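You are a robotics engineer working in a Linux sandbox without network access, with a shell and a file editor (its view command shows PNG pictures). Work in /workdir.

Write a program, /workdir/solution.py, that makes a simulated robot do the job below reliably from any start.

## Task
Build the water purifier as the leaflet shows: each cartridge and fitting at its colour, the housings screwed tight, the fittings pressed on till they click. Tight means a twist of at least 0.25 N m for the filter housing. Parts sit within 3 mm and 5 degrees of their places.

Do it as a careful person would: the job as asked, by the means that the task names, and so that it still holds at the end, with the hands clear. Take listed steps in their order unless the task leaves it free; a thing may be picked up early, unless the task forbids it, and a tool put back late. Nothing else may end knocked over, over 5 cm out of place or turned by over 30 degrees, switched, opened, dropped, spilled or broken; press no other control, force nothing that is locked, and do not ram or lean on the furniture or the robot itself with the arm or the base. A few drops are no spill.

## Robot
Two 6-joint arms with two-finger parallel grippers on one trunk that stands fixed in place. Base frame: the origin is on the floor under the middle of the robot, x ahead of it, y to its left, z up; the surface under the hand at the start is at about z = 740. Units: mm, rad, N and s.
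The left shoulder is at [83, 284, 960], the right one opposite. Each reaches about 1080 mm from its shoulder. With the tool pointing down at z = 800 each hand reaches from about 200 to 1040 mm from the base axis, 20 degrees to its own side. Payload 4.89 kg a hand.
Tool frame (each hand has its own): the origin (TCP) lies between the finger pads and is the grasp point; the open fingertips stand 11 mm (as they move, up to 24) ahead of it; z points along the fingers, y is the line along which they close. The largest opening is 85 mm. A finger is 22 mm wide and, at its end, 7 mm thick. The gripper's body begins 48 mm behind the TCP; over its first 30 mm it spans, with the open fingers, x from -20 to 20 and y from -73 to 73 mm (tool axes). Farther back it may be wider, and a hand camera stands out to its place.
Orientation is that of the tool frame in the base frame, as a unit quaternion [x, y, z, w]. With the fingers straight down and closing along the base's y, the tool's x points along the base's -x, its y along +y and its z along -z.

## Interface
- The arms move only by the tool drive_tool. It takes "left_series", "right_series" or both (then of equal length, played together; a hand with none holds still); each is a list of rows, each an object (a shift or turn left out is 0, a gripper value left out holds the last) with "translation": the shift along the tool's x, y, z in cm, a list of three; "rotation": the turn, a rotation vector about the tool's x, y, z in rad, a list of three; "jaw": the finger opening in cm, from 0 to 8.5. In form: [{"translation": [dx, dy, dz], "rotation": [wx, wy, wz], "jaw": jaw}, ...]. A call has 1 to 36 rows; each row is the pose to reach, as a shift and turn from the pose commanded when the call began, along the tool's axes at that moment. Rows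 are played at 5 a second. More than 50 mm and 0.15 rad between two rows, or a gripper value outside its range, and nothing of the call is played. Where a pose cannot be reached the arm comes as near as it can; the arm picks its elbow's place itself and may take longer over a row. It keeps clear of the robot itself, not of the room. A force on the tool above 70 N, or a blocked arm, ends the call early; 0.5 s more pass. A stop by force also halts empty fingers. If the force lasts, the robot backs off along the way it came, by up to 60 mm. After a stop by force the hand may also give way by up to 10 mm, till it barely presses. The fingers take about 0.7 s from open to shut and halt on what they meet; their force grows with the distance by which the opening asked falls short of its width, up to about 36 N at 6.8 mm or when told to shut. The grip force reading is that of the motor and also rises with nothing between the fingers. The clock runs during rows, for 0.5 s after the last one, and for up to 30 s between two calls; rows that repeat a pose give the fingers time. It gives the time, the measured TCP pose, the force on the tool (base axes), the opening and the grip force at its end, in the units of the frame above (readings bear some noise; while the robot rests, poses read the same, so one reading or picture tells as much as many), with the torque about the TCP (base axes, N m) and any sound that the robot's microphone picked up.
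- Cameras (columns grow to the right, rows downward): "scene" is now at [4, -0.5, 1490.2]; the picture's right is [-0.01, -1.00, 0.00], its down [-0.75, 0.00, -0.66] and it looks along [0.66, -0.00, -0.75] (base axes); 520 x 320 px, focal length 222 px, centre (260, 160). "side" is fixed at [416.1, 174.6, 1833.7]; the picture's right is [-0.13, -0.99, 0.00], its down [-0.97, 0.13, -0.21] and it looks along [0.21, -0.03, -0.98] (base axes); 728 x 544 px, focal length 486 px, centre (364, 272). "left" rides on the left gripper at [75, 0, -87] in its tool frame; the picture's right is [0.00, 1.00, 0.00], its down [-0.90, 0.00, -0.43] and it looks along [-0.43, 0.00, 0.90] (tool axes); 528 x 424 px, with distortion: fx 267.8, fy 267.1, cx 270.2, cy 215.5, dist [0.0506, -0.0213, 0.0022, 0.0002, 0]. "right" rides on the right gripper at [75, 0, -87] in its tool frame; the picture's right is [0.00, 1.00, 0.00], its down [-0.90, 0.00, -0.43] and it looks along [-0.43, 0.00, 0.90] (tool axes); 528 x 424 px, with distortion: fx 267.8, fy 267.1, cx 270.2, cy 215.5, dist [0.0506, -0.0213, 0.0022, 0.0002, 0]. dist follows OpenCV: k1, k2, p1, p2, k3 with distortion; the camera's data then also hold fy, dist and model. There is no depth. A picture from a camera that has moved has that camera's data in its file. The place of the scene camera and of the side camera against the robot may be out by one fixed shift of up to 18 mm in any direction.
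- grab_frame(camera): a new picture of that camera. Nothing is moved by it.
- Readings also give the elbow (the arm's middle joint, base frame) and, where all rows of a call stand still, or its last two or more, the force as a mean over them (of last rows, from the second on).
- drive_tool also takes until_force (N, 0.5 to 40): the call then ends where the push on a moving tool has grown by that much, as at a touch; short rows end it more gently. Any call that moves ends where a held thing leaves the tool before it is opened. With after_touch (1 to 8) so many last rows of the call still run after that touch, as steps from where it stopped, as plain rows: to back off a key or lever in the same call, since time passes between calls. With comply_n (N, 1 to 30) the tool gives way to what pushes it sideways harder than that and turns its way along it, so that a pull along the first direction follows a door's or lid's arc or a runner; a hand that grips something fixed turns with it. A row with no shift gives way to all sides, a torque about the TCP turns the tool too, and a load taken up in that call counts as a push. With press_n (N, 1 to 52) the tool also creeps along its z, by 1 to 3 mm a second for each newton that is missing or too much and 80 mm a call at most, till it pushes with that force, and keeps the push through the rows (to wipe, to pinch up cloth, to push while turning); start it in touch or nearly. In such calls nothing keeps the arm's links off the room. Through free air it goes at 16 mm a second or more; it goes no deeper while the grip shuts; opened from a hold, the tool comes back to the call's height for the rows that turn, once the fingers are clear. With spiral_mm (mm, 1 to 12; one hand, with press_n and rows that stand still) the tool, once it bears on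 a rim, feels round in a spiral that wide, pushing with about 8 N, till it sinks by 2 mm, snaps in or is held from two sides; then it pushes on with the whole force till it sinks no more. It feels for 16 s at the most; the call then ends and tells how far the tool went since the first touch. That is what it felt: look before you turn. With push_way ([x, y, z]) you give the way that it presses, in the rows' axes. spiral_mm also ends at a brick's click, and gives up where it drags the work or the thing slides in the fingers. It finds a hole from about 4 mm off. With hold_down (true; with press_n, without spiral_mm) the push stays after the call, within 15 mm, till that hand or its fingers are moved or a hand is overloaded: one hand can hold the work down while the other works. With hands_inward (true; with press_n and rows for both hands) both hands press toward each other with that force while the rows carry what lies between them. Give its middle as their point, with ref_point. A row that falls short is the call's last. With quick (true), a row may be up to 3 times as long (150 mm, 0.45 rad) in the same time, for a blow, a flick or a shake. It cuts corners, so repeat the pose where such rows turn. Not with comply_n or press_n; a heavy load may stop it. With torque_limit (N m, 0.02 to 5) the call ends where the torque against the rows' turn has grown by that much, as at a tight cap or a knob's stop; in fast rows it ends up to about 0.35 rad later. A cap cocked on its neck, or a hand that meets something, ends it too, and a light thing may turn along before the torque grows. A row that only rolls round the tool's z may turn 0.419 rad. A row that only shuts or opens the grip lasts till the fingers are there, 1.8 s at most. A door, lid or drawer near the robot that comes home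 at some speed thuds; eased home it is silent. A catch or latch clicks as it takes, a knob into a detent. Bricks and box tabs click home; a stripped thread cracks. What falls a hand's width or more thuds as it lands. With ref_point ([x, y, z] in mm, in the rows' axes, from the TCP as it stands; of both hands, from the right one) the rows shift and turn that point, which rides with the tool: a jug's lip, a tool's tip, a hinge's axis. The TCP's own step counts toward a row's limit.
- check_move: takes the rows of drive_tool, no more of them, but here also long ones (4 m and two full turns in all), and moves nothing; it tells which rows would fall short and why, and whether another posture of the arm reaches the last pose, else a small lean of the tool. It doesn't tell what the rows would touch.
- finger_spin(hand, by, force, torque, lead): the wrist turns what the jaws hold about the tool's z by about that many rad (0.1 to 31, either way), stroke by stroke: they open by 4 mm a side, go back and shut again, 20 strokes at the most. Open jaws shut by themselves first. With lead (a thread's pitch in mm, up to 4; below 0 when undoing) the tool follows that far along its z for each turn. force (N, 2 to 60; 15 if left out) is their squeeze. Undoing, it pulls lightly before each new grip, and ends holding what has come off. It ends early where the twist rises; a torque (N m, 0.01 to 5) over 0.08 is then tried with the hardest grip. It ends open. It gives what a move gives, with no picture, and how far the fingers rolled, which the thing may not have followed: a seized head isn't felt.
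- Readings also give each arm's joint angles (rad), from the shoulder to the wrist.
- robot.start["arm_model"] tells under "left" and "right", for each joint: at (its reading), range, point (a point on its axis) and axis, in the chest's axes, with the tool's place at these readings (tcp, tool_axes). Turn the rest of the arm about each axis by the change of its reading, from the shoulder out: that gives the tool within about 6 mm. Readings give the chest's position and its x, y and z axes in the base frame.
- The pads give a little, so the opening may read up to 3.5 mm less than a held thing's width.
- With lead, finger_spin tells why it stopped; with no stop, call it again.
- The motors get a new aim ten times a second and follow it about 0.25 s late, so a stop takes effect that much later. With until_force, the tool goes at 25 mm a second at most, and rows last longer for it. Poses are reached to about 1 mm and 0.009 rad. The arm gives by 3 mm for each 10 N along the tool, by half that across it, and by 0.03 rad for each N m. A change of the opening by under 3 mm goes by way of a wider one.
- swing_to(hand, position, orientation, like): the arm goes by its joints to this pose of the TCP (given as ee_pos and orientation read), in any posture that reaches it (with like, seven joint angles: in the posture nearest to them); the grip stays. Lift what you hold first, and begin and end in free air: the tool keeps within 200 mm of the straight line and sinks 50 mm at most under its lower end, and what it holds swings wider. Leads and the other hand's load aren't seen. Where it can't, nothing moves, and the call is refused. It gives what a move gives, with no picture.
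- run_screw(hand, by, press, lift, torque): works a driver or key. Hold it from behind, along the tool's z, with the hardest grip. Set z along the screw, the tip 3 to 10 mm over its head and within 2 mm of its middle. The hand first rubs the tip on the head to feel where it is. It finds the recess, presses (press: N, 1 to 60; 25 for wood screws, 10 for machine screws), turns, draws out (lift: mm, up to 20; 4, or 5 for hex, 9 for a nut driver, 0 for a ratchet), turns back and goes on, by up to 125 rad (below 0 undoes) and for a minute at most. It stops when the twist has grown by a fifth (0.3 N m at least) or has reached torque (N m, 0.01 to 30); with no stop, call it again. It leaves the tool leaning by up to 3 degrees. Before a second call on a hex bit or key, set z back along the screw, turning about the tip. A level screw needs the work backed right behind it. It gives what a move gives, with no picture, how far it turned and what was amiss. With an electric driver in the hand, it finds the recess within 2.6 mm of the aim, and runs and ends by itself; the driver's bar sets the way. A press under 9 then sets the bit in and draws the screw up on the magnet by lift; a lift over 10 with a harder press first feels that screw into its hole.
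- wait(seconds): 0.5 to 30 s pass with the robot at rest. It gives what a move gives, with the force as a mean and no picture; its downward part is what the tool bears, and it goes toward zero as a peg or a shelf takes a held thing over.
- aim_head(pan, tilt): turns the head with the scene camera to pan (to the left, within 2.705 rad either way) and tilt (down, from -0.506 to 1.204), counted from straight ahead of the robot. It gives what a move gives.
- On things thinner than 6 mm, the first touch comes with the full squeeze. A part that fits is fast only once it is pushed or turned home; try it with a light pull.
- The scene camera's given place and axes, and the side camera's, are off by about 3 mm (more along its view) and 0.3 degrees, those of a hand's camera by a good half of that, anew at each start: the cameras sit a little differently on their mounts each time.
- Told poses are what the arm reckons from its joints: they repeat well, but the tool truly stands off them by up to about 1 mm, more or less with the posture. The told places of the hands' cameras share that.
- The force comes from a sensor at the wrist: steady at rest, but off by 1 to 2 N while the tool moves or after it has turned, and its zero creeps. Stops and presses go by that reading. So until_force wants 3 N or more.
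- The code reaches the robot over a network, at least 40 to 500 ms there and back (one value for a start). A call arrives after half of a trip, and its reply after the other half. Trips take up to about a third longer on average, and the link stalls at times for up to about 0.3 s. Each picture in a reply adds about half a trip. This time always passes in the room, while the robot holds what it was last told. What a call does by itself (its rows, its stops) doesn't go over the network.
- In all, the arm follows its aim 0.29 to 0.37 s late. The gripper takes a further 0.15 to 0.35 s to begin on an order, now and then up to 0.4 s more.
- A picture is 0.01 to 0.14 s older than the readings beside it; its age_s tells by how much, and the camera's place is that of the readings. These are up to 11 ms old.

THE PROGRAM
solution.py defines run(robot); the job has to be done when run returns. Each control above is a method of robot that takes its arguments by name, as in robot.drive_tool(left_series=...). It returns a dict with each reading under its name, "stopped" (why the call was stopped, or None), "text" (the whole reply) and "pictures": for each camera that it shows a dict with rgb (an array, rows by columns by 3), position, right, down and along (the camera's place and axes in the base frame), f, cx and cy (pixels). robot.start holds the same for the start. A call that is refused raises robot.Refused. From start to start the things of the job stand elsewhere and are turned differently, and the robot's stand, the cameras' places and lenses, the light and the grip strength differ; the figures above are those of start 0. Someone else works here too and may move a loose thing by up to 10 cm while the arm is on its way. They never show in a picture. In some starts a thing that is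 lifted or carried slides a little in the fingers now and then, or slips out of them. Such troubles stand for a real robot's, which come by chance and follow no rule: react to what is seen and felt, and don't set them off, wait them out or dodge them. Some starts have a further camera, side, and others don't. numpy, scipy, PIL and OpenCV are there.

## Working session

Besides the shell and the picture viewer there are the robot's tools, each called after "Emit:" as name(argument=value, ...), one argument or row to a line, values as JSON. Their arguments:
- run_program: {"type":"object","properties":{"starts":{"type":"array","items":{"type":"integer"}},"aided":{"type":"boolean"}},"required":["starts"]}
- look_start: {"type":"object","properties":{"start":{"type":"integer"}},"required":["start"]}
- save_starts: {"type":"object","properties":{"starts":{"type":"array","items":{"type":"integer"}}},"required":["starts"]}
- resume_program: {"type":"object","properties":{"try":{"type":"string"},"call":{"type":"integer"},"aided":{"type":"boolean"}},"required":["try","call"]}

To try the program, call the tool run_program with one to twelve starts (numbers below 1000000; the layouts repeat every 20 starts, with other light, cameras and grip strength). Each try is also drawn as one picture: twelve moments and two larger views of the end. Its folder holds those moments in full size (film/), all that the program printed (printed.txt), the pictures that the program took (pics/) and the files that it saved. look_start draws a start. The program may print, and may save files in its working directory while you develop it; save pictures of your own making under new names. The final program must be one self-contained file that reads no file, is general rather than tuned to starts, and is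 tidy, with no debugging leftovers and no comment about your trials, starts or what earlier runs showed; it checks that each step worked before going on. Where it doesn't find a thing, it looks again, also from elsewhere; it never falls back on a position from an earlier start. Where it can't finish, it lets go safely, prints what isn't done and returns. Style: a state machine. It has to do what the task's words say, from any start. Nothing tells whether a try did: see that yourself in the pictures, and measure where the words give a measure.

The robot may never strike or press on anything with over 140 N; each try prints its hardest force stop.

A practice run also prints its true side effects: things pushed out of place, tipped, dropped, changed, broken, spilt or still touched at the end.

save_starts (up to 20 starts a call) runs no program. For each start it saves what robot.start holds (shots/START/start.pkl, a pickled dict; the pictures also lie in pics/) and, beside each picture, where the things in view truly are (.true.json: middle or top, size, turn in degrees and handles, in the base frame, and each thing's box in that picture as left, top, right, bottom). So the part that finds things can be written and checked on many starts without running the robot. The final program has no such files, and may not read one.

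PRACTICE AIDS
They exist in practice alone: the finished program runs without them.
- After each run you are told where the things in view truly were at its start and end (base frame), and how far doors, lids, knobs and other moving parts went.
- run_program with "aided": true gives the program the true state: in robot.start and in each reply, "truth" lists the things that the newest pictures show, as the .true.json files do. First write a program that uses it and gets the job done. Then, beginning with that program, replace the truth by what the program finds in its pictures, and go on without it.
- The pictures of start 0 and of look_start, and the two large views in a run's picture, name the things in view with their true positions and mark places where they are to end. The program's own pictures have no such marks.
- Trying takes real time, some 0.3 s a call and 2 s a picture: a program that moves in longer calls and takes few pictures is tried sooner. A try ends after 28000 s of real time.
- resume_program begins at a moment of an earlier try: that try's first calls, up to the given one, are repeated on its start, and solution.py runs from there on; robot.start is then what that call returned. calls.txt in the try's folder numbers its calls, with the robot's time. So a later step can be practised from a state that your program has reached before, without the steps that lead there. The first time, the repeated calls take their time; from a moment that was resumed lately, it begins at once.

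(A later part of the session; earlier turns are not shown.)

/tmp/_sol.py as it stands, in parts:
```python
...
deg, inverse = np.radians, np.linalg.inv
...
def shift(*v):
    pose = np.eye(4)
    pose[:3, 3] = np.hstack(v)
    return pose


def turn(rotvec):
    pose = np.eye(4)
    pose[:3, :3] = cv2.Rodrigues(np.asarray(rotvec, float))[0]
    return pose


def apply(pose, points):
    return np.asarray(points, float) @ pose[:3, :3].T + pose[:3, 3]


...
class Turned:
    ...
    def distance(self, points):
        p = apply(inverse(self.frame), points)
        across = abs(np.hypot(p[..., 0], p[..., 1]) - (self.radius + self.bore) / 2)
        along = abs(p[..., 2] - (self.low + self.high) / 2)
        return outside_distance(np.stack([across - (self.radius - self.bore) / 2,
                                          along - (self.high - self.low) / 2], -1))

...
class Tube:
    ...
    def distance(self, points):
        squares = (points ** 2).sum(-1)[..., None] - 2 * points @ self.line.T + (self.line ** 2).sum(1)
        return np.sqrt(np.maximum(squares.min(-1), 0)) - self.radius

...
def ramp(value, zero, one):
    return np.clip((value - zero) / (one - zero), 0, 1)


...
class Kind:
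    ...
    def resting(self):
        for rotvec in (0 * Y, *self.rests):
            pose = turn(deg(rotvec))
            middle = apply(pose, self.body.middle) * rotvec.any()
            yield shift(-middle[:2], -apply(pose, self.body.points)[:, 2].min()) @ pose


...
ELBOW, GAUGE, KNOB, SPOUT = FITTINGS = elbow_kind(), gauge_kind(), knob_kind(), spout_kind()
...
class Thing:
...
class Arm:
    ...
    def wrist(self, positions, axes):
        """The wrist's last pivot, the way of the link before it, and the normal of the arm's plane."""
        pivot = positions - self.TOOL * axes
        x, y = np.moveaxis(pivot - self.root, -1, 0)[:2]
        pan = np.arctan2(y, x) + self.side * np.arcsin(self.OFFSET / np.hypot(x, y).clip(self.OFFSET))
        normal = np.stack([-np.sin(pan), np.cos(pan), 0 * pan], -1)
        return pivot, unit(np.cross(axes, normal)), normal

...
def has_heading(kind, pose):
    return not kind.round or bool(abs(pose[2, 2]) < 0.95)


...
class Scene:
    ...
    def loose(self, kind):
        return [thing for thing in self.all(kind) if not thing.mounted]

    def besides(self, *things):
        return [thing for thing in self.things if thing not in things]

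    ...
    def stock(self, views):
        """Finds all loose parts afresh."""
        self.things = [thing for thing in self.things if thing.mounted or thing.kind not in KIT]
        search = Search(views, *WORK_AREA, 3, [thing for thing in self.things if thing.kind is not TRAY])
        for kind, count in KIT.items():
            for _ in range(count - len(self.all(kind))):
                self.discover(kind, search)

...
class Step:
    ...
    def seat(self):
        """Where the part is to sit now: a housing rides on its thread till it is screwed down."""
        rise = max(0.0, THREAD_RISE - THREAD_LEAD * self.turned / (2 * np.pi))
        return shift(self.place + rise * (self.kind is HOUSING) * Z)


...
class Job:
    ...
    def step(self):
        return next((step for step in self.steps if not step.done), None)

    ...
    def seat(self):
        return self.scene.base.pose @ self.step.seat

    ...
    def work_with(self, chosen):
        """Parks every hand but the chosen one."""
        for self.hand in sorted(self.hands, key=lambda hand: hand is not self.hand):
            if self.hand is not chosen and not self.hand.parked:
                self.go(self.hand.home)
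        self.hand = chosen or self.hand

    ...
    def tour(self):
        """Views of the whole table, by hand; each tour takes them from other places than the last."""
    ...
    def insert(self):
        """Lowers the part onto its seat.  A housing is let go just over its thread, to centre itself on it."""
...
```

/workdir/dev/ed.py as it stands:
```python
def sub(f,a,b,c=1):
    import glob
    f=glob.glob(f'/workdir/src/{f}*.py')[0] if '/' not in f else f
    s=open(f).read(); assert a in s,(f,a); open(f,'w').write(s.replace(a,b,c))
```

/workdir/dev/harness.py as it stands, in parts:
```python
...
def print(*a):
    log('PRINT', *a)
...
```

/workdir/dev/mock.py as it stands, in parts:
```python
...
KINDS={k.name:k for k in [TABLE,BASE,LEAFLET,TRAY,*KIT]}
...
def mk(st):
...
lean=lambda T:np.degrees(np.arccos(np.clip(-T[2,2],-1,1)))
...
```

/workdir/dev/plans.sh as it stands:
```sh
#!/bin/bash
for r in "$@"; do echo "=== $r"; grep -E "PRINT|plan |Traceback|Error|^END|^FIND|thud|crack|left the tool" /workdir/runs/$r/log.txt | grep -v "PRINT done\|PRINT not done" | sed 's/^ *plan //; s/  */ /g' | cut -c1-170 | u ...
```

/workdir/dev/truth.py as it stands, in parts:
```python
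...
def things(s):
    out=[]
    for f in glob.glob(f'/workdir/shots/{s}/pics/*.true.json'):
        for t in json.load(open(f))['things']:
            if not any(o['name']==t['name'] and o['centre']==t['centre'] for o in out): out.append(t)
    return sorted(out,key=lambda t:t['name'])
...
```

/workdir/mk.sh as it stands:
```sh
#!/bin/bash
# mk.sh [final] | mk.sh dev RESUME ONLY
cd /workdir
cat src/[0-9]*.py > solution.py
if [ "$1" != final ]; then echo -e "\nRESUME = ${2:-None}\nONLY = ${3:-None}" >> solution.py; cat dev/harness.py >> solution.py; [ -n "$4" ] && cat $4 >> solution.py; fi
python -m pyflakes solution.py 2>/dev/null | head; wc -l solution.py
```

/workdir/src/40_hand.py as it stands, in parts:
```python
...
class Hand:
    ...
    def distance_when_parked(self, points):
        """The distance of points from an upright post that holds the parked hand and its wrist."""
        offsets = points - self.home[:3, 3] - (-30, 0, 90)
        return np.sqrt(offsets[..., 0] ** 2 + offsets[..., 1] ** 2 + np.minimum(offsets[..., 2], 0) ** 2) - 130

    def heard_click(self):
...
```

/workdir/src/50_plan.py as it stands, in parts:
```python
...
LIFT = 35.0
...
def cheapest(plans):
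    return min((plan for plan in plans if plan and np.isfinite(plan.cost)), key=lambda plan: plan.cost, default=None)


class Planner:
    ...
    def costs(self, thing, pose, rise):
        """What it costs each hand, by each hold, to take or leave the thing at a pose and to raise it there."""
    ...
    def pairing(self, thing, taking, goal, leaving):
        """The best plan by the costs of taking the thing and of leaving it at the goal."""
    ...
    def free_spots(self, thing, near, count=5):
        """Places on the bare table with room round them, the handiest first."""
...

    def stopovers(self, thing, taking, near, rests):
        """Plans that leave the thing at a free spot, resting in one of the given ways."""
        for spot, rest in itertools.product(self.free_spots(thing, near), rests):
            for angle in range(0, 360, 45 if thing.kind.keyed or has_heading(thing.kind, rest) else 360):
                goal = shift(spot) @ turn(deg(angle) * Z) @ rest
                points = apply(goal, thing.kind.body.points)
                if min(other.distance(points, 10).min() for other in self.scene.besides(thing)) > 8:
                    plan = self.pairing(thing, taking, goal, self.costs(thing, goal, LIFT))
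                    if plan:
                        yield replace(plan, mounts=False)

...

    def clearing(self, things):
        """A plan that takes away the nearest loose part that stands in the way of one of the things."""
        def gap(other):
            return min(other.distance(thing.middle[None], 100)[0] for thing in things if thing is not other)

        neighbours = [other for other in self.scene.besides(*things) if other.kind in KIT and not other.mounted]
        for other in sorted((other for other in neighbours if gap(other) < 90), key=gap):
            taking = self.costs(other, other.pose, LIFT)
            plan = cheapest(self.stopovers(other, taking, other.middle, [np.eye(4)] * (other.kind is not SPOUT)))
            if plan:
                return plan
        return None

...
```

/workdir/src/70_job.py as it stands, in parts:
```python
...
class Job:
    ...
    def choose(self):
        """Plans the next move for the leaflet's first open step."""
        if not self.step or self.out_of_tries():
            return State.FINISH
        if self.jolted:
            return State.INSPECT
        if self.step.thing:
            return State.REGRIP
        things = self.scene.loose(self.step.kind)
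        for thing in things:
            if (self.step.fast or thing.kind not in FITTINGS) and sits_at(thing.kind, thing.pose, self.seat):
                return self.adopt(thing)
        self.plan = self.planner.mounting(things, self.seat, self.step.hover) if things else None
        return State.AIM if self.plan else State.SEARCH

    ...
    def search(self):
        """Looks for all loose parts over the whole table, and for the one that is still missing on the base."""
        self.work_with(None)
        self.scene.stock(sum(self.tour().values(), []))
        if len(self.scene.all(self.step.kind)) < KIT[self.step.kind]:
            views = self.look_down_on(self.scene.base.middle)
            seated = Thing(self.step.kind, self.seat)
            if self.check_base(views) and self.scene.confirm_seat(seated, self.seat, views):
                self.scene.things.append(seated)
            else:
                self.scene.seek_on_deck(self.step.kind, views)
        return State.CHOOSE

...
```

```bash
cd /workdir; f() { sed "s/; the commanded pose now lies on the row's line, as far along as the tool[a-z ]*//" | cut -c1-170; }; awk '/^  3[6-9] /{p=1} /^  47 /{p=0} p' runs/017_start27/log.txt | f; cd dev; python - <<'E'
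from ed import sub
s=open('/workdir/src/50_plan.py').read()
a=s.index('    def stopovers('); b=s.index('    def clearing(')
s=s[:a]+'''    def stopovers(self, thing, taking, spots, rests):
        """Plans that leave the thing at one of the spots, resting in one of the given ways."""
        for spot, rest in itertools.product(spots, rests):
            for angle in range(0, 360, 45 if thing.kind.keyed or has_heading(thing.kind, rest) else 360):
                goal = shift(spot[:2], self.scene.level) @ turn(deg(angle) * Z) @ rest
                points = apply(goal, thing.kind.body.points)
                if min(other.distance(points, 10).min() for other in self.scene.besides(thing)) > 8:
                    plan = self.pairing(thing, taking, goal, self.costs(thing, goal, LIFT))
                    if plan:
                        yield replace(plan, cost=plan.cost + 4, mounts=False)

    def mounting(self, things, seat, hover):
        """The best next move that brings one of the things to the seat, or nearer to it."""
        leaving = self.costs(things[0], seat, hover)
        takings = {thing: self.costs(thing, thing.pose, LIFT) for thing in things}
        standing, *tipped = things[0].kind.resting()
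        lying = [rest for rest in tipped if rest[2, 2] > -0.5]

        def direct(thing, taking):
            heading_unknown = thing.kind.keyed and thing.kind.round and not thing.upright
            return None if heading_unknown else self.pairing(thing, taking, seat, leaving)

        def stood_up(thing, taking):
            return cheapest([direct(thing, taking), *self.stopovers(thing, taking, [thing.middle], [standing])])

        def detours(rests, sequel):
            for thing in things:
                spots, pose = self.free_spots(thing, (thing.middle + seat[:3, 3]) / 2), thing.pose
                for plan in self.stopovers(thing, takings[thing], spots, rests * (takings[thing] < np.inf).any()):
                    thing.pose = plan.goal
                    onward = sequel(thing, self.costs(thing, plan.goal, LIFT))
                    thing.pose = pose
                    yield onward and replace(plan, cost=plan.cost + onward.cost)

        best = cheapest(direct(thing, takings[thing]) for thing in things)
        for dear, rests, sequel in ((9, [standing], direct), (22, lying, stood_up)):
            if not best or best.cost > dear:
                best = cheapest([best, *detours(rests, sequel)])
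        return best or self.clearing(things)

'''+s[b:]
s=s.replace('rests * (takings[thing] < np.inf).any()','rests')
s=s.replace('''            for thing in things:
                spots, pose''','''            for thing in (thing for thing in things if np.isfinite(takings[thing].min())):
                spots, pose''')
s=s.replace('''            taking = self.costs(other, other.pose, LIFT)
            plan = cheapest(self.stopovers(other, taking, other.middle, [np.eye(4)] * (other.kind is not SPOUT)))''','''            taking, spots = self.costs(other, other.pose, LIFT), self.free_spots(other, other.middle)
            plan = cheapest(self.stopovers(other, taking, spots, [np.eye(4)] * (other.kind is not SPOUT)))''')
open('/workdir/src/50_plan.py','w').write(s)
sub('40','''        """The distance of points from an upright post that holds the parked hand and its wrist."""
        offsets = points - self.home[:3, 3] - (-30, 0, 90)
        return np.sqrt(offsets[..., 0] ** 2 + offsets[..., 1] ** 2 + np.minimum(offsets[..., 2], 0) ** 2) - 130
''','''        """The distance of points from upright posts that hold the parked hand, its shoulder and the trunk."""
        feet = np.array([self.home[:3, 3] + (-30, 0, 90), self.arm.root * (1, 0.83, 0), (-20, 0, 0)])
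        offsets = np.minimum(points[..., None, :] - feet, (np.inf, np.inf, 0))
        return (np.sqrt(np.einsum("...i,...i", offsets, offsets)) - (130, 175, 130)).min(-1)
''')
sub('70','''        self.work_with(None)
        self.scene.stock(sum(self.tour()''','''        self.tries += 2
        self.work_with(None)
        self.scene.stock(sum(self.tour()''')
E
cat > /tmp/d3.py <<'E'
import sys; sys.path.insert(0,'/workdir/dev')
from mock import *
def load(f,st):
    R,j=mk(st); sn=pickle.load(open(f,'rb')); j.scene.table = sn['table']; j.scene.things = [Thing(KINDS[n], p, m) for n, p, m in sn['things']]
    for s, (pl, i, tu, fa, s.done) in zip(j.steps, sn['steps']): s.place, s.thing, s.turned, s.fast = pl, (None if i is None else j.scene.things[i]), tu, fa
    return j
j=load('/workdir/runs/017_start27/snap150.pkl',27)
for k in range(4):
    t=time.time(); p=j.planner.mounting(j.scene.loose(j.step.kind),j.seat,j.step.hover)
    print(time.time()-t,p and (p.hand.name,p.cost,lean(p.grasp),lean(p.goal@p.hold.pose),p.goal[:3,3],p.goal[:3,2]))
    if not p or p.mounts: break
    p.thing.pose=p.goal
E
OMP_NUM_THREADS=1 python /tmp/d3.py;  OMP_NUM_THREADS=1 timeout 500 python mock.py 21 25 34 27 38 39| cut -c1-700
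```

```text
  36 t87 r 1 jaw0  p[483.2 100.7 772.6] r-0.36 F[-0.9  1.2  4.2] Tz0.0 w58.3 g22  
  37 t88 r 4  p[483.2 100.4 805.5] r-0.36 F[-0.3  0.  -0.4] Tz0.0 w58.3 g22  
    => ERR[1.2 1.4 1.5] tilt 0/2 | base 
CARRY [sealing ring] call 37
  38 t92 r 12  p[ 561.9 -123.1  837.7] r-0.41 F[-1.1 -0.3  0.8] Tz0.02 w58.3 g22  
  39 pic right
      fit ? v1 w3 d[ 0.3 -0.4  0. ] r[0.  0.  0.1] q0.70
      fit ? v1 w3 d[ 0. -0.  0.] r[ 0.  0. -0.] q0.70
    => ERR[0.9 0.8 1.7] tilt 0/2 | base ERR[ 0.7 -0.3  1.5] tilt 0/0 yaw 116.1/116.0
ALIGN [sealing ring] call 39
  40 t94 r 2  p[ 561.5 -123.   815.7] r-0.42 F[-0.8 -0.1  1. ] Tz-0.01 w58.3 g22  
  41 pic right
      fit ? v1 w3 d[-0.2  0.2  0. ] r[ 0.  0. -0.] q0.69
      fit ? v1 w3 d[0. 0. 0.] r[0. 0. 0.] q0.69
      fit sealing ring v2 w1 d[-1.1 -1.  -0. ] r[-0.  0.  0.] q0.77
      fit sealing ring v2 w1 d[-0. -0. -0.] r[-0.  0.  0.] q0.77
      fit sealing ring v2 w3 d[ 0.2  0.1 -0.4] r[-0.7  0.8  0. ] q0.89
    => ERR[-0.6 -0.9  1.7] tilt 0/2 | base ERR[ 0.5 -0.2  1.5] tilt 0/0 yaw 116.1/116.0
INSERT [sealing ring] call 41
  42 t98 r 14 {'until_force': 6} p[ 562.4 -123.   799.8] r-0.41 F[-0.6  0.4 -0.9] Tz-0.01 w58.3 g22 STOP touch
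  43 t117 r 6 {'press_n': 10, 'spiral_mm': 4} p[ 561.7 -123.9  791.6] r-0.41 F[ 2.8 -4.3  5.8] Tz-0.18 w58.3 g22  the right: [-0.5, -1.0, 0.0]
  44 t119 r 1 jaw71  p[ 561.6 -124.   791.7] r-0.41 F[-0.2  0.2 -0.6] Tz0.0 w71.6 g0  
  45 t120 r 3  p[ 560.2 -123.   816.2] r-0.41 F[-0.4 -0.1 -0.9] Tz0.0 w71.6 g0  
    => ERR[-0.4  0.1  2.6] tilt 0/0 | base 
VERIFY [sealing ring] call 45
  46 pic right
      fit ? v1 w3 d[-0.  -1.5  0. ] r[0.  0.  0.2] q0.71
      fit ? v1 w3 d[0. 0. 0.] r[0. 0. 0.] q0.71
      fit sealing ring v1 w2 d[0.  0.3 0. ] r[0. 0. 0.] q0.92
      fit sealing ring v1 w2 d[-0.  0.  0.] r[0. 0. 0.] q0.92
PRINT done: sealing ring
    => ERR[0.4 0.3 0.8] tilt 0/0 | base ERR[0.4 0.3 1.5] tilt 0/0 yaw 116.3/116.0
CHOOSE [sealing ring] call 46
    plan right sealing ring at [482.7 279.2 754.5] cost 3.5 w59 lean 0/0 mount [523.9 -49.3 772. ] cpu 0.3
AIM [sealing ring] call 46
26.18412494659424 ('left', np.float64(21.799813724562814), np.float64(0.0), np.float64(0.0), array([448.  , -93.8 , 751.75]), array([-0., -1.,  0.]))
7.987866401672363 ('left', np.float64(15.180718492315323), np.float64(45.0), np.float64(45.00000000000001), array([436., -68., 740.]), array([0., 0., 1.]))
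1.1569340229034424 ('left', np.float64(3.5734750575512835), np.float64(0.0), np.float64(0.0), array([523.15, -51.11, 864.  ]), array([0., 0., 1.]))
25 cpu16 t800 n268 riR3 riR4 riL4 caR0 caR0 caR0 buR4 buR4 buR4 hoR0 sR5 hoL0 sL5 hoL0 sL5 knL1 gaR10(20,45)>[ 892. -440.] gaR0 spR0 elR2 
21 cpu18 t811 n267 riL3 riL4 riL4 caR0 caR0 caR0 buR4 buL4 buL6 hoL0 sL5 hoL0 sL5 hoL0 sL5 knL20(45,50)>[508.  62.] knL8(40,45) gaL1 spR0 elR2(10,10) 
27 cpu13 t809 n267 riR3 riR4 riR4 caR0 caR0 caR0 buL4 buL6 buL16(30,60)>[580. 424.] buL4 hoL0 sL5 hoL0 sL5 hoL0 sL5 knR2(10,10) gaR1 spR1 elR4 
34 cpu40 t862 n280 riR4 riR3 riL4 caR0 caR0 caR0 buR7 buL8 buL17>[412. 114.] buR15(45,45)>[412.  88.] buR4 hoL0 sL5 hoL0 sL5 hoL0 sL5 knL0 gaL0 spL0 elL2(10,10) 
39 cpu13 t903 n295 riL4 riR4 riL8>[688.  16.] riR4 caR2(10,10) caR1 caR0 buR7(10,10) buR4 buL11(10,10)>[ 604. -152.] buR4 hoL2(10,10) sL0 hoL4(20,20) sR4 hoR4(20,20) sR5 knR0 gaR0 spR0 elR2(10,10) 
38 cpu42 t873 n280 riR3 riR3 riL4 caL0 caR0 caR0 buL4 buL5 buL16>[ 470. -104.] buL15(45,45)>[ 460. -104.] buL4 hoL0 sL5 hoL0 sL5 hoL0 sL5 knR4 gaR1 spR1 elR3 
```

```bash
cd /workdir/dev; python - <<'E'
from ed import sub
sub('50','costs += lean / 12 + [hold.cost for hold in holds]','costs += lean / 12 + 2 * ramp(lean, 45, 62) + [hold.cost for hold in holds]')
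sub('40','(130, 175, 130)','(130, 168, 130)')
E
cd ..; ./mk.sh dev
```

```text
2051 solution.py
```

Emit:
run_program(
  starts=[27,34,38,21,26,28,31,33],
  aided=true,
)

```text
start 27: the program ran to its end; ended at 1088 s after 525 calls; force stops 0; side effects: none; picture: runs/018_start27/film.png
truly, at the start (base frame, mm): purifier base middle [588.0, -110.0, 768.0], turned 116.0 degrees; sealing ring middle [483.0, 280.0, 754.0], turned -90.0 degrees; sediment cartridge middle [650.0, -465.0, 789.0], turned -178.0 degrees; top bung middle [506.0, 375.0, 750.0], turned 60.0 degrees; sealing ring middle [483.0, 190.0, 754.0], turned -90.0 degrees; carbon cartridge middle [677.0, -368.0, 789.0], turned 92.0 degrees; top bung middle [399.0, 188.0, 752.0], turned -86.0 degrees; sealing ring middle [483.0, 100.0, 754.0], turned -90.0 degrees; membrane cartridge middle [709.0, -439.0, 789.0], turned -65.0 degrees; top bung middle [548.0, 65.0, 754.0], turned 38.0 degrees; filter housing middle [664.0, 230.0, 801.0], turned 88.0 degrees; filter housing middle [855.0, 137.0, 797.0], turned -33.0 degrees; filter housing middle [675.0, 86.0, 801.0], turned -176.0 degrees; inlet elbow middle [528.0, -583.0, 756.0], turned -137.0 degrees; pressure gauge middle [435.0, -433.0, 758.0], turned -114.0 degrees; tap knob middle [672.0, -606.0, 753.0], turned -101.0 degrees
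truly, at the end (base frame, mm): purifier base middle [588.0, -110.0, 768.0], turned 116.0 degrees; sealing ring middle [524.0, -48.0, 773.0], turned -110.0 degrees; sediment cartridge middle [599.0, -199.0, 829.0], turned -152.0 degrees; top bung middle [599.0, -199.0, 874.0], turned 10.0 degrees; sealing ring middle [598.0, -199.0, 773.0], turned -124.0 degrees; carbon cartridge middle [562.0, -123.0, 829.0], turned 117.0 degrees; top bung middle [524.0, -47.0, 874.0], turned -59.0 degrees; sealing ring middle [562.0, -123.0, 773.0], turned -106.0 degrees; membrane cartridge middle [524.0, -48.0, 829.0], turned -24.0 degrees; top bung middle [562.0, -123.0, 874.0], turned 19.0 degrees; filter housing middle [561.0, -123.0, 832.0], turned 48.0 degrees; filter housing middle [524.0, -48.0, 832.0], turned -59.0 degrees; filter housing middle [598.0, -199.0, 832.0], turned 159.0 degrees; inlet elbow middle [670.0, -186.0, 789.0], turned 116.0 degrees; pressure gauge middle [639.0, -123.0, 787.0], turned 117.0 degrees; tap knob middle [609.0, -62.0, 786.0], turned 45.0 degrees
END t=1087.8 left=[]

start 34: the program ran to its end; ended at 975 s after 392 calls; force stops 0; side effects: none; picture: runs/018_start34/film.png
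truly, at the start (base frame, mm): purifier base middle [549.0, 45.0, 768.0], turned -96.0 degrees; sealing ring middle [433.0, 430.0, 754.0], turned -90.0 degrees; sediment cartridge middle [769.0, -410.0, 785.0], turned 176.0 degrees; top bung middle [710.0, 364.0, 750.0], turned -92.0 degrees; sealing ring middle [433.0, 340.0, 754.0], turned -90.0 degrees; carbon cartridge middle [632.0, -261.0, 789.0], turned 39.0 degrees; top bung middle [348.0, 461.0, 752.0], turned -95.0 degrees; sealing ring middle [433.0, 250.0, 754.0], turned -90.0 degrees; membrane cartridge middle [597.0, -362.0, 789.0], turned -128.0 degrees; top bung middle [364.0, 287.0, 751.0], turned -47.0 degrees; filter housing middle [585.0, 449.0, 801.0], turned 142.0 degrees; filter housing middle [633.0, 340.0, 801.0], turned -90.0 degrees; filter housing middle [633.0, 250.0, 801.0], turned -90.0 degrees; inlet elbow middle [368.0, -231.0, 756.0], turned 171.0 degrees; pressure gauge middle [413.0, -7.0, 754.0], turned 20.0 degrees; tap knob middle [399.0, -66.0, 753.0], turned 117.0 degrees
truly, at the end (base frame, mm): purifier base middle [548.0, 46.0, 768.0], turned -96.0 degrees; sealing ring middle [570.0, -41.0, 773.0], turned -140.0 degrees; sediment cartridge middle [586.0, 127.0, 829.0], turned -144.0 degrees; top bung middle [579.0, 43.0, 874.0], turned -124.0 degrees; sealing ring middle [586.0, 126.0, 773.0], turned -114.0 degrees; carbon cartridge middle [579.0, 43.0, 829.0], turned 63.0 degrees; top bung middle [570.0, -39.0, 874.0], turned 81.0 degrees; sealing ring middle [578.0, 43.0, 773.0], turned -112.0 degrees; membrane cartridge middle [570.0, -40.0, 829.0], turned -89.0 degrees; top bung middle [586.0, 128.0, 874.0], turned -68.0 degrees; filter housing middle [578.0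, 43.0, 832.0], turned 100.0 degrees; filter housing middle [587.0, 127.0, 832.0], turned -128.0 degrees; filter housing middle [570.0, -40.0, 832.0], turned -119.0 degrees; inlet elbow middle [519.0, 154.0, 789.0], turned -98.0 degrees; pressure gauge middle [512.0, 84.0, 787.0], turned -95.0 degrees; tap knob middle [505.0, 16.0, 786.0], turned 66.0 degrees
END t=974.7 left=[]

start 38: the program ran to its end; ended at 839 s after 376 calls; force stops 0; side effects: none; picture: runs/018_start38/film.png
truly, at the start (base frame, mm): purifier base middle [592.0, 8.0, 768.0], turned 170.0 degrees; sealing ring middle [481.0, 374.0, 754.0], turned -90.0 degrees; sediment cartridge middle [482.0, -289.0, 789.0], turned 82.0 degrees; top bung middle [599.0, 395.0, 754.0], turned -73.0 degrees; sealing ring middle [482.0, 284.0, 754.0], turned -90.0 degrees; carbon cartridge middle [733.0, -143.0, 785.0], turned 151.0 degrees; top bung middle [623.0, 161.0, 754.0], turned -154.0 degrees; sealing ring middle [482.0, 194.0, 754.0], turned -90.0 degrees; membrane cartridge middle [643.0, -269.0, 789.0], turned 138.0 degrees; top bung middle [397.0, 251.0, 752.0], turned -91.0 degrees; filter housing middle [672.0, 505.0, 797.0], turned -59.0 degrees; filter housing middle [857.0, 370.0, 797.0], turned -63.0 degrees; filter housing middle [792.0, 272.0, 797.0], turned 100.0 degrees; inlet elbow middle [672.0, -400.0, 760.0], turned 33.0 degrees; pressure gauge middle [663.0, -449.0, 758.0], turned 173.0 degrees; tap knob middle [744.0, -403.0, 753.0], turned 24.0 degrees
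truly, at the end (base frame, mm): purifier base middle [590.0, 8.0, 768.0], turned 169.0 degrees; sealing ring middle [502.0, -6.0, 773.0], turned -131.0 degrees; sediment cartridge middle [667.0, -37.0, 829.0], turned 99.0 degrees; top bung middle [668.0, -37.0, 874.0], turned -143.0 degrees; sealing ring middle [585.0, -21.0, 773.0], turned -117.0 degrees; carbon cartridge middle [584.0, -21.0, 829.0], turned 174.0 degrees; top bung middle [584.0, -21.0, 874.0], turned 165.0 degrees; sealing ring middle [667.0, -37.0, 773.0], turned -115.0 degrees; membrane cartridge middle [502.0, -5.0, 829.0], turned 170.0 degrees; top bung middle [502.0, -5.0, 874.0], turned -103.0 degrees; filter housing middle [585.0, -21.0, 832.0], turned -122.0 degrees; filter housing middle [502.0, -6.0, 832.0], turned -111.0 degrees; filter housing middle [667.0, -37.0, 832.0], turned 67.0 degrees; inlet elbow middle [701.0, 28.0, 789.0], turned 168.0 degrees; pressure gauge middle [631.0, 41.0, 787.0], turned 170.0 degrees; tap knob middle [564.0, 54.0, 786.0], turned -92.0 degrees
END t=838.8 left=[]

start 21: the program ran to its end; ended at 780 s after 358 calls; force stops 0; side effects: none; picture: runs/018_start21/film.png
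truly, at the start (base frame, mm): purifier base middle [633.0, 41.0, 768.0], turned -100.0 degrees; sealing ring middle [533.0, 430.0, 754.0], turned -90.0 degrees; sediment cartridge middle [708.0, -460.0, 785.0], turned 165.0 degrees; top bung middle [737.0, 211.0, 754.0], turned 31.0 degrees; sealing ring middle [533.0, 340.0, 754.0], turned -90.0 degrees; carbon cartridge middle [692.0, -182.0, 789.0], turned 29.0 degrees; top bung middle [483.0, 154.0, 750.0], turned -90.0 degrees; sealing ring middle [533.0, 250.0, 754.0], turned -90.0 degrees; membrane cartridge middle [766.0, -262.0, 789.0], turned -56.0 degrees; top bung middle [632.0, 569.0, 750.0], turned 48.0 degrees; filter housing middle [867.0, 474.0, 797.0], turned -161.0 degrees; filter housing middle [696.0, 393.0, 801.0], turned 38.0 degrees; filter housing middle [752.0, 287.0, 801.0], turned 33.0 degrees; inlet elbow middle [470.0, -258.0, 756.0], turned 154.0 degrees; pressure gauge middle [590.0, -227.0, 758.0], turned -118.0 degrees; tap knob middle [487.0, -53.0, 753.0], turned -145.0 degrees
truly, at the end (base frame, mm): purifier base middle [632.0, 41.0, 768.0], turned -99.0 degrees; sealing ring middle [662.0, 36.0, 773.0], turned -129.0 degrees; sediment cartridge middle [676.0, 119.0, 829.0], turned -143.0 degrees; top bung middle [649.0, -47.0, 874.0], turned 6.0 degrees; sealing ring middle [675.0, 119.0, 773.0], turned -116.0 degrees; carbon cartridge middle [662.0, 37.0, 829.0], turned 49.0 degrees; top bung middle [676.0, 119.0, 874.0], turned -99.0 degrees; sealing ring middle [648.0, -47.0, 773.0], turned -115.0 degrees; membrane cartridge middle [649.0, -47.0, 829.0], turned -35.0 degrees; top bung middle [662.0, 36.0, 874.0], turned -6.0 degrees; filter housing middle [648.0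, -47.0, 832.0], turned 151.0 degrees; filter housing middle [675.0, 119.0, 832.0], turned 5.0 degrees; filter housing middle [662.0, 36.0, 832.0], turned 2.0 degrees; inlet elbow middle [610.0, 151.0, 789.0], turned -99.0 degrees; pressure gauge middle [598.0, 81.0, 787.0], turned -100.0 degrees; tap knob middle [587.0, 14.0, 786.0], turned 167.0 degrees
END t=780.0 left=[]

start 26: the program ran to its end; ended at 708 s after 349 calls; force stops 0; side effects: none; picture: runs/018_start26/film.png
truly, at the start (base frame, mm): purifier base middle [716.0, -128.0, 768.0], turned -2.0 degrees; sealing ring middle [618.0, 253.0, 754.0], turned -92.0 degrees; sediment cartridge middle [772.0, -643.0, 785.0], turned -120.0 degrees; top bung middle [670.0, 186.0, 754.0], turned 174.0 degrees; sealing ring middle [614.0, 164.0, 754.0], turned -92.0 degrees; carbon cartridge middle [807.0, -328.0, 789.0], turned -170.0 degrees; top bung middle [822.0, 97.0, 754.0], turned 105.0 degrees; sealing ring middle [610.0, 74.0, 754.0], turned -92.0 degrees; membrane cartridge middle [926.0, -399.0, 785.0], turned 31.0 degrees; top bung middle [736.0, 289.0, 754.0], turned 174.0 degrees; filter housing middle [745.0, 378.0, 797.0], turned -148.0 degrees; filter housing middle [749.0, 166.0, 801.0], turned 128.0 degrees; filter housing middle [1019.0, 173.0, 797.0], turned -95.0 degrees; inlet elbow middle [683.0, -611.0, 756.0], turned 155.0 degrees; pressure gauge middle [562.0, -493.0, 754.0], turned 41.0 degrees; tap knob middle [548.0, -437.0, 753.0], turned 30.0 degrees
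truly, at the end (base frame, mm): purifier base middle [716.0, -128.0, 768.0], turned -2.0 degrees; sealing ring middle [801.0, -101.0, 773.0], turned -124.0 degrees; sediment cartridge middle [633.0, -94.0, 829.0], turned -78.0 degrees; top bung middle [633.0, -94.0, 874.0], turned 156.0 degrees; sealing ring middle [717.0, -98.0, 773.0], turned -110.0 degrees; carbon cartridge middle [717.0, -98.0, 829.0], turned -157.0 degrees; top bung middle [717.0, -98.0, 874.0], turned 88.0 degrees; sealing ring middle [633.0, -95.0, 773.0], turned -111.0 degrees; membrane cartridge middle [800.0, -101.0, 829.0], turned 59.0 degrees; top bung middle [800.0, -101.0, 874.0], turned 142.0 degrees; filter housing middle [717.0, -98.0, 832.0], turned 171.0 degrees; filter housing middle [633.0, -95.0, 832.0], turned 102.0 degrees; filter housing middle [801.0, -101.0, 832.0], turned -121.0 degrees; inlet elbow middle [610.0, -164.0, 789.0], turned -3.0 degrees; pressure gauge middle [680.0, -167.0, 787.0], turned -1.0 degrees; tap knob middle [748.0, -169.0, 786.0], turned 118.0 degrees
END t=707.7 left=[]

start 28: the program ran to its end; ended at 839 s after 366 calls; force stops 0; side effects: none; picture: runs/018_start28/film.png
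truly, at the start (base frame, mm): purifier base middle [736.0, -176.0, 768.0], turned -17.0 degrees; sealing ring middle [633.0, 230.0, 754.0], turned -90.0 degrees; sediment cartridge middle [902.0, -664.0, 785.0], turned 88.0 degrees; top bung middle [550.0, 73.0, 750.0], turned 130.0 degrees; sealing ring middle [633.0, 140.0, 754.0], turned -90.0 degrees; carbon cartridge middle [755.0, -438.0, 789.0], turned 27.0 degrees; top bung middle [641.0, 337.0, 750.0], turned -121.0 degrees; sealing ring middle [633.0, 50.0, 754.0], turned -90.0 degrees; membrane cartridge middle [984.0, -476.0, 785.0], turned 153.0 degrees; top bung middle [740.0, 326.0, 750.0], turned -133.0 degrees; filter housing middle [1005.0, 211.0, 797.0], turned 148.0 degrees; filter housing middle [806.0, 183.0, 801.0], turned 85.0 degrees; filter housing middle [774.0, 41.0, 801.0], turned -76.0 degrees; inlet elbow middle [552.0, -246.0, 756.0], turned -55.0 degrees; pressure gauge middle [776.0, -339.0, 758.0], turned -132.0 degrees; tap knob middle [696.0, -580.0, 757.0], turned -120.0 degrees
truly, at the end (base frame, mm): purifier base middle [735.0, -177.0, 768.0], turned -18.0 degrees; sealing ring middle [824.0, -176.0, 773.0], turned -123.0 degrees; sediment cartridge middle [665.0, -123.0, 829.0], turned 121.0 degrees; top bung middle [665.0, -123.0, 874.0], turned 112.0 degrees; sealing ring middle [745.0, -149.0, 773.0], turned -119.0 degrees; carbon cartridge middle [744.0, -149.0, 829.0], turned 52.0 degrees; top bung middle [744.0, -149.0, 874.0], turned -161.0 degrees; sealing ring middle [665.0, -122.0, 773.0], turned -109.0 degrees; membrane cartridge middle [825.0, -176.0, 829.0], turned 164.0 degrees; top bung middle [825.0, -176.0, 874.0], turned 173.0 degrees; filter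 housing middle [824.0, -175.0, 832.0], turned 120.0 degrees; filter housing middle [745.0, -149.0, 832.0], turned 61.0 degrees; filter housing middle [665.0, -123.0, 832.0], turned -86.0 degrees; inlet elbow middle [623.0, -182.0, 789.0], turned -20.0 degrees; pressure gauge middle [690.0, -205.0, 787.0], turned -18.0 degrees; tap knob middle [755.0, -226.0, 786.0], turned -64.0 degrees
END t=838.5 left=[]

start 31: the program ran to its end; ended at 873 s after 378 calls; force stops 0; side effects: none; picture: runs/018_start31/film.png
truly, at the start (base frame, mm): purifier base middle [599.0, 47.0, 768.0], turned 4.0 degrees; sealing ring middle [483.0, 430.0, 754.0], turned -90.0 degrees; sediment cartridge middle [825.0, -359.0, 785.0], turned 89.0 degrees; top bung middle [767.0, 427.0, 750.0], turned 121.0 degrees; sealing ring middle [483.0, 340.0, 754.0], turned -90.0 degrees; carbon cartridge middle [665.0, -166.0, 789.0], turned 149.0 degrees; top bung middle [455.0, 514.0, 750.0], turned -6.0 degrees; sealing ring middle [483.0, 250.0, 754.0], turned -90.0 degrees; membrane cartridge middle [794.0, -220.0, 785.0], turned 69.0 degrees; top bung middle [640.0, 182.0, 750.0], turned 150.0 degrees; filter housing middle [704.0, 446.0, 801.0], turned 174.0 degrees; filter housing middle [589.0, 382.0, 801.0], turned -130.0 degrees; filter housing middle [637.0, 265.0, 801.0], turned -144.0 degrees; inlet elbow middle [548.0, -205.0, 760.0], turned 172.0 degrees; pressure gauge middle [723.0, -144.0, 758.0], turned -94.0 degrees; tap knob middle [399.0, -181.0, 753.0], turned 62.0 degrees
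truly, at the end (base frame, mm): purifier base middle [600.0, 46.0, 768.0], turned 4.0 degrees; sealing ring middle [682.0, 82.0, 773.0], turned -132.0 degrees; sediment cartridge middle [514.0, 70.0, 829.0], turned 120.0 degrees; top bung middle [598.0, 76.0, 874.0], turned 96.0 degrees; sealing ring middle [597.0, 76.0, 773.0], turned -115.0 degrees; carbon cartridge middle [598.0, 76.0, 829.0], turned 168.0 degrees; top bung middle [514.0, 70.0, 874.0], turned -58.0 degrees; sealing ring middle [514.0, 70.0, 773.0], turned -100.0 degrees; membrane cartridge middle [682.0, 82.0, 829.0], turned 90.0 degrees; top bung middle [682.0, 82.0, 874.0], turned 91.0 degrees; filter housing middle [514.0, 71.0, 832.0], turned 126.0 degrees; filter housing middle [598.0, 76.0, 832.0], turned -164.0 degrees; filter housing middle [681.0, 82.0, 832.0], turned -161.0 degrees; inlet elbow middle [498.0, 0.0, 789.0], turned 3.0 degrees; pressure gauge middle [568.0, 4.0, 787.0], turned 4.0 degrees; tap knob middle [636.0, 9.0, 786.0], turned 141.0 degrees
END t=872.5 left=[]

start 33: the program ran to its end; ended at 788 s after 350 calls; force stops 0; side effects: none; picture: runs/018_start33/film.png
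truly, at the start (base frame, mm): purifier base middle [563.0, -173.0, 768.0], turned -175.0 degrees; sealing ring middle [416.0, 264.0, 754.0], turned -89.0 degrees; sediment cartridge middle [577.0, -601.0, 785.0], turned 4.0 degrees; top bung middle [594.0, 392.0, 750.0], turned 166.0 degrees; sealing ring middle [418.0, 174.0, 754.0], turned -89.0 degrees; carbon cartridge middle [586.0, -314.0, 789.0], turned 162.0 degrees; top bung middle [665.0, 245.0, 754.0], turned 69.0 degrees; sealing ring middle [420.0, 84.0, 754.0], turned -89.0 degrees; membrane cartridge middle [588.0, -501.0, 789.0], turned -108.0 degrees; top bung middle [446.0, -44.0, 750.0], turned -20.0 degrees; filter housing middle [577.0, 267.0, 801.0], turned -112.0 degrees; filter housing middle [643.0, 116.0, 801.0], turned -169.0 degrees; filter housing middle [554.0, 83.0, 801.0], turned 105.0 degrees; inlet elbow middle [701.0, -396.0, 756.0], turned 88.0 degrees; pressure gauge middle [493.0, -604.0, 754.0], turned -90.0 degrees; tap knob middle [366.0, -311.0, 757.0], turned 76.0 degrees
truly, at the end (base frame, mm): purifier base middle [561.0, -173.0, 768.0], turned -176.0 degrees; sealing ring middle [563.0, -203.0, 773.0], turned -129.0 degrees; sediment cartridge middle [648.0, -196.0, 829.0], turned 41.0 degrees; top bung middle [563.0, -203.0, 874.0], turned 113.0 degrees; sealing ring middle [648.0, -197.0, 773.0], turned -129.0 degrees; carbon cartridge middle [564.0, -203.0, 829.0], turned 165.0 degrees; top bung middle [480.0, -208.0, 874.0], turned 38.0 degrees; sealing ring middle [479.0, -209.0, 773.0], turned -115.0 degrees; membrane cartridge middle [480.0, -208.0, 829.0], turned -74.0 degrees; top bung middle [648.0, -196.0, 874.0], turned -76.0 degrees; filter housing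 middle [480.0, -209.0, 832.0], turned -161.0 degrees; filter housing middle [564.0, -203.0, 832.0], turned 158.0 degrees; filter housing middle [647.0, -196.0, 832.0], turned 72.0 degrees; inlet elbow middle [663.0, -125.0, 789.0], turned -175.0 degrees; pressure gauge middle [592.0, -130.0, 787.0], turned -176.0 degrees; tap knob middle [525.0, -135.0, 786.0], turned 65.0 degrees
END t=788.4 left=[]
```

```bash
cd /workdir; dev/plans.sh 018_start{27,34,38,21,26,28,31,33} | grep -v "lean 0/0 mount"
```

```text
=== 018_start27
left top bung at [398.6 186.4 751.8] cost 16.0 w23.5 lean 45/45 DETOUR [436. 4. 740.] cpu 4.9
right tap knob at [ 670.8 -609.6 753.8] cost 2.4 w27.5 lean 10/10 mount [608. -63.1 772. ] cpu 0.5
END t=1087.8 real=2188 left=[]
=== 018_start34
left top bung at [348.3 461.6 751.8] cost 16.9 w23.5 lean 0/0 DETOUR [412. 113.8 751.8] cpu 27.2
left top bung at [411.6 124.2 748.3] cost 17.8 w23.5 lean 30/60 DETOUR [688. 124. 740.] cpu 5.9
right inlet elbow at [ 369.4 -232. 756.4] cost 2.1 w32.4 lean 10/10 mount [519.5 148.5 772. ] cpu 0.1
END t=974.7 real=1723 left=[]
=== 018_start38
left top bung at [397.7 250.5 751.8] cost 16.3 w23.5 lean 0/0 DETOUR [ 470.2 -104. 751.8] cpu 31.2
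left top bung at [ 460.4 -103.9 751.6] cost 15.2 w23.5 lean 45/45 DETOUR [ 460. -104. 740.] cpu 7.0
END t=838.8 real=1510 left=[]
=== 018_start21
left tap knob at [485.7 -52.4 753.8] cost 20.3 w27.5 lean 45/50 DETOUR [508. 62.3 752.4] cpu 7.1
left tap knob at [508.3 75.5 753.6] cost 7.6 w27.5 lean 40/45 mount [588. 14.3 772. ] cpu 0.2
END t=780.0 real=1419 left=[]
=== 018_start26
left top bung at [734.6 288.6 754.2] cost 7.9 w23.5 lean 10/10 mount [ 800.7 -101.5 864. ] cpu 0.5
left filter housing at [1017.4 171.2 797.6] cost 4.5 w58 lean 20/20 mount [ 801.1 -101.6 783.3] cpu 0.1
right pressure gauge at [ 561.9 -493.8 754.9] cost 3.2 w34 lean 10/10 mount [ 681.2 -166.6 772. ] cpu 0.8
END t=707.7 real=1318 left=[]
=== 018_start28
right membrane cartridge at [ 984.7 -476.4 785.3] cost 2.2 w39 lean 10/10 mount [ 826.1 -171.6 784. ] cpu 0.4
left top bung at [739.5 323.4 750.2] cost 8.3 w23.5 lean 0/0 DETOUR [736. -56. 740.] cpu 4.0
left filter housing at [805.9 181. 801.6] cost 2.3 w58 lean 10/10 mount [ 745.4 -146.7 783.3] cpu 0.1
left filter housing at [1004.9 208.3 797.6] cost 5.6 w58 lean 30/30 mount [ 825.9 -171.3 783.3] cpu 0.1
END t=838.5 real=1466 left=[]
=== 018_start31
left top bung at [767.3 426.3 750.2] cost 6.9 w23.5 lean 10/10 mount [598.1 75.6 864. ] cpu 1.0
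left top bung at [639.7 181.7 750.2] cost 8.9 w23.5 lean 10/10 mount [682.2 83. 864. ] cpu 0.8
FIND [filter housing] call 205
PRINT grasp: the fingers met something
FIND [pressure gauge] call 321
right pressure gauge at [ 723.4 -145. 758.9] cost 4.0 w34 lean 10/10 mount [567.8 4.8 772. ] cpu 0.3
END t=872.5 real=1554 left=[]
=== 018_start33
right inlet elbow at [ 700.9 -397. 756.4] cost 3.4 w32.4 lean 10/10 mount [ 656.7 -125.3 772. ] cpu 0.1
END t=788.4 real=1487 left=[]
```

```bash
cd /workdir; awk '/^[A-Z_]+ \[/{printf "%s ", tolower(substr($1,1,3))} /PRINT/{print $0}' runs/018_start27/log.txt | cut -c1-400; grep -n "fingers met" -B22 -A8 runs/018_start31/log.txt | cut -c1-170
```

```text
sur cho aim gra car ali ins ver PRINT done: sealing ring
cho aim gra car ali ins ver PRINT done: sealing ring
cho aim gra car ali ins ver PRINT done: sealing ring
cho aim gra car ali ins ver PRINT done: sediment cartridge
cho aim gra car ali ins ver PRINT done: carbon cartridge
cho aim gra car ali ins ver PRINT done: membrane cartridge
cho aim gra car ali ins ver PRINT done: top bung
cho aim gra car ali ins ver PRINT done: top bung
cho aim gra car ali set cho aim gra car ali ins ver PRINT done: top bung
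cho aim gra car ali ins ver reg scr tig scr tig scr tig scr tig scr tig ver PRINT done: filter housing
cho aim gra car ali ins ver reg scr tig scr tig scr tig scr tig scr tig ver PRINT done: filter housing
cho aim gra car ali ins ver reg scr tig scr tig scr tig scr tig scr tig ver PRINT done: filter housing
cho aim gra car ali ins pre ver PRINT done: tap knob
cho aim gra car ali ins pre ver PRINT done: pressure gauge
cho aim gra car ali ins pre ver PRINT done: spout
cho aim gra car ali ins pre ver PRINT done: inlet elbow
cho fin 
842-PRINT done: tap knob
843-    => ERR[ 0.1 -0.3 -0.2] tilt 0/0 | base ERR[ 0.5 -0.   1.5] tilt 0/0 yaw 4.0/4.0
844-CHOOSE [pressure gauge] call 315
845-    plan left pressure gauge at [ 721.5 -143.7  758.9] cost 1.5 w34 lean 0/0 mount [568.1   4.5 772. ] cpu 0.6
846-AIM [pressure gauge] call 315
847-  316 t722 l 1 jaw46  p[635.9   8.7 845.9] r1.81 F[ 0.  -0.1 -0.6] Tz-0.01 w46.5 g0  
848-  317 t725 l 10  p[ 710.4 -100.1  919.5] r0.77 F[-1.6  2.2  2.4] Tz0.01 w46.5 g0  
849-  318 pic left
850-      fit pressure gauge v1 w2 d[ 2.1 -1.1  0. ] r[0. 0. 0.] q0.68
851-      fit pressure gauge v1 w2 d[ 0. -0.  0.] r[0. 0. 0.] q0.68
852-      fit pressure gauge v1 w2 d[-0. -0.  0.] r[0. 0. 0.] q0.68
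853-      fit pressure gauge v1 w2 d[ 0. -0.  0.] r[0. 0. 0.] q0.68
854-  319 t731 l 21  p[ 723.6 -145.3  819.7] r-1.86 F[-4.4  6.   7.9] Tz-0.01 w46.5 g0  
855-  320 pic left
856-      fit pressure gauge v2 w2 d[-0.4  0.6  0. ] r[ 0.  0. -0.] q0.72
857-      fit pressure gauge v2 w2 d[-0.  0.  0.] r[ 0.  0. -0.] q0.72
858-      fit pressure gauge v2 w5 d[ 0.3 -0.1  0.5] r[-1.  -1.1  0. ] q0.75
859-      fit pressure gauge v1 w2 d[-0.1  0.   0. ] r[ 0.  0. -0.] q0.81
860-      fit pressure gauge v1 w2 d[-0.1  0.   0. ] r[ 0.  0. -0.] q0.81
861-    => ERR[ 0.2 -0.2  0.9] tilt 0/0 yaw -93.0/-94.0 | base 
862-GRASP [pressure gauge] call 320
863-  321 t740 l 36 {'until_force': 6} p[ 723.4 -144.   819.1] r0.43 F[ 2.  -3.2 -4.5] Tz-0.01 w46.5 g0 STOP touch 
864:PRINT grasp: the fingers met something
865-RECOVER [pressure gauge] call 321
866-    => ERR[ 0.2 -0.2  0.9] tilt 0/0 yaw -93.0/-94.0 | base 
867-FIND [pressure gauge] call 321
868-  322 t742 l 6  p[ 768.   -74.2 1020.2] r0.45 F[ 2.  -3.5 -4.4] Tz-0.03 w46.5 g0  
869-  323 pic left
870-  324 t744 l 4  p[ 683.8 -176.5 1019.4] r0.61 F[ 2.5 -3.5 -5.3] Tz0.0 w46.5 g0  
871-  325 pic left
872-      fit ? v2 w3 d[-0.2  0.2  0. ] r[ 0.   0.  -0.3] q0.79
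```

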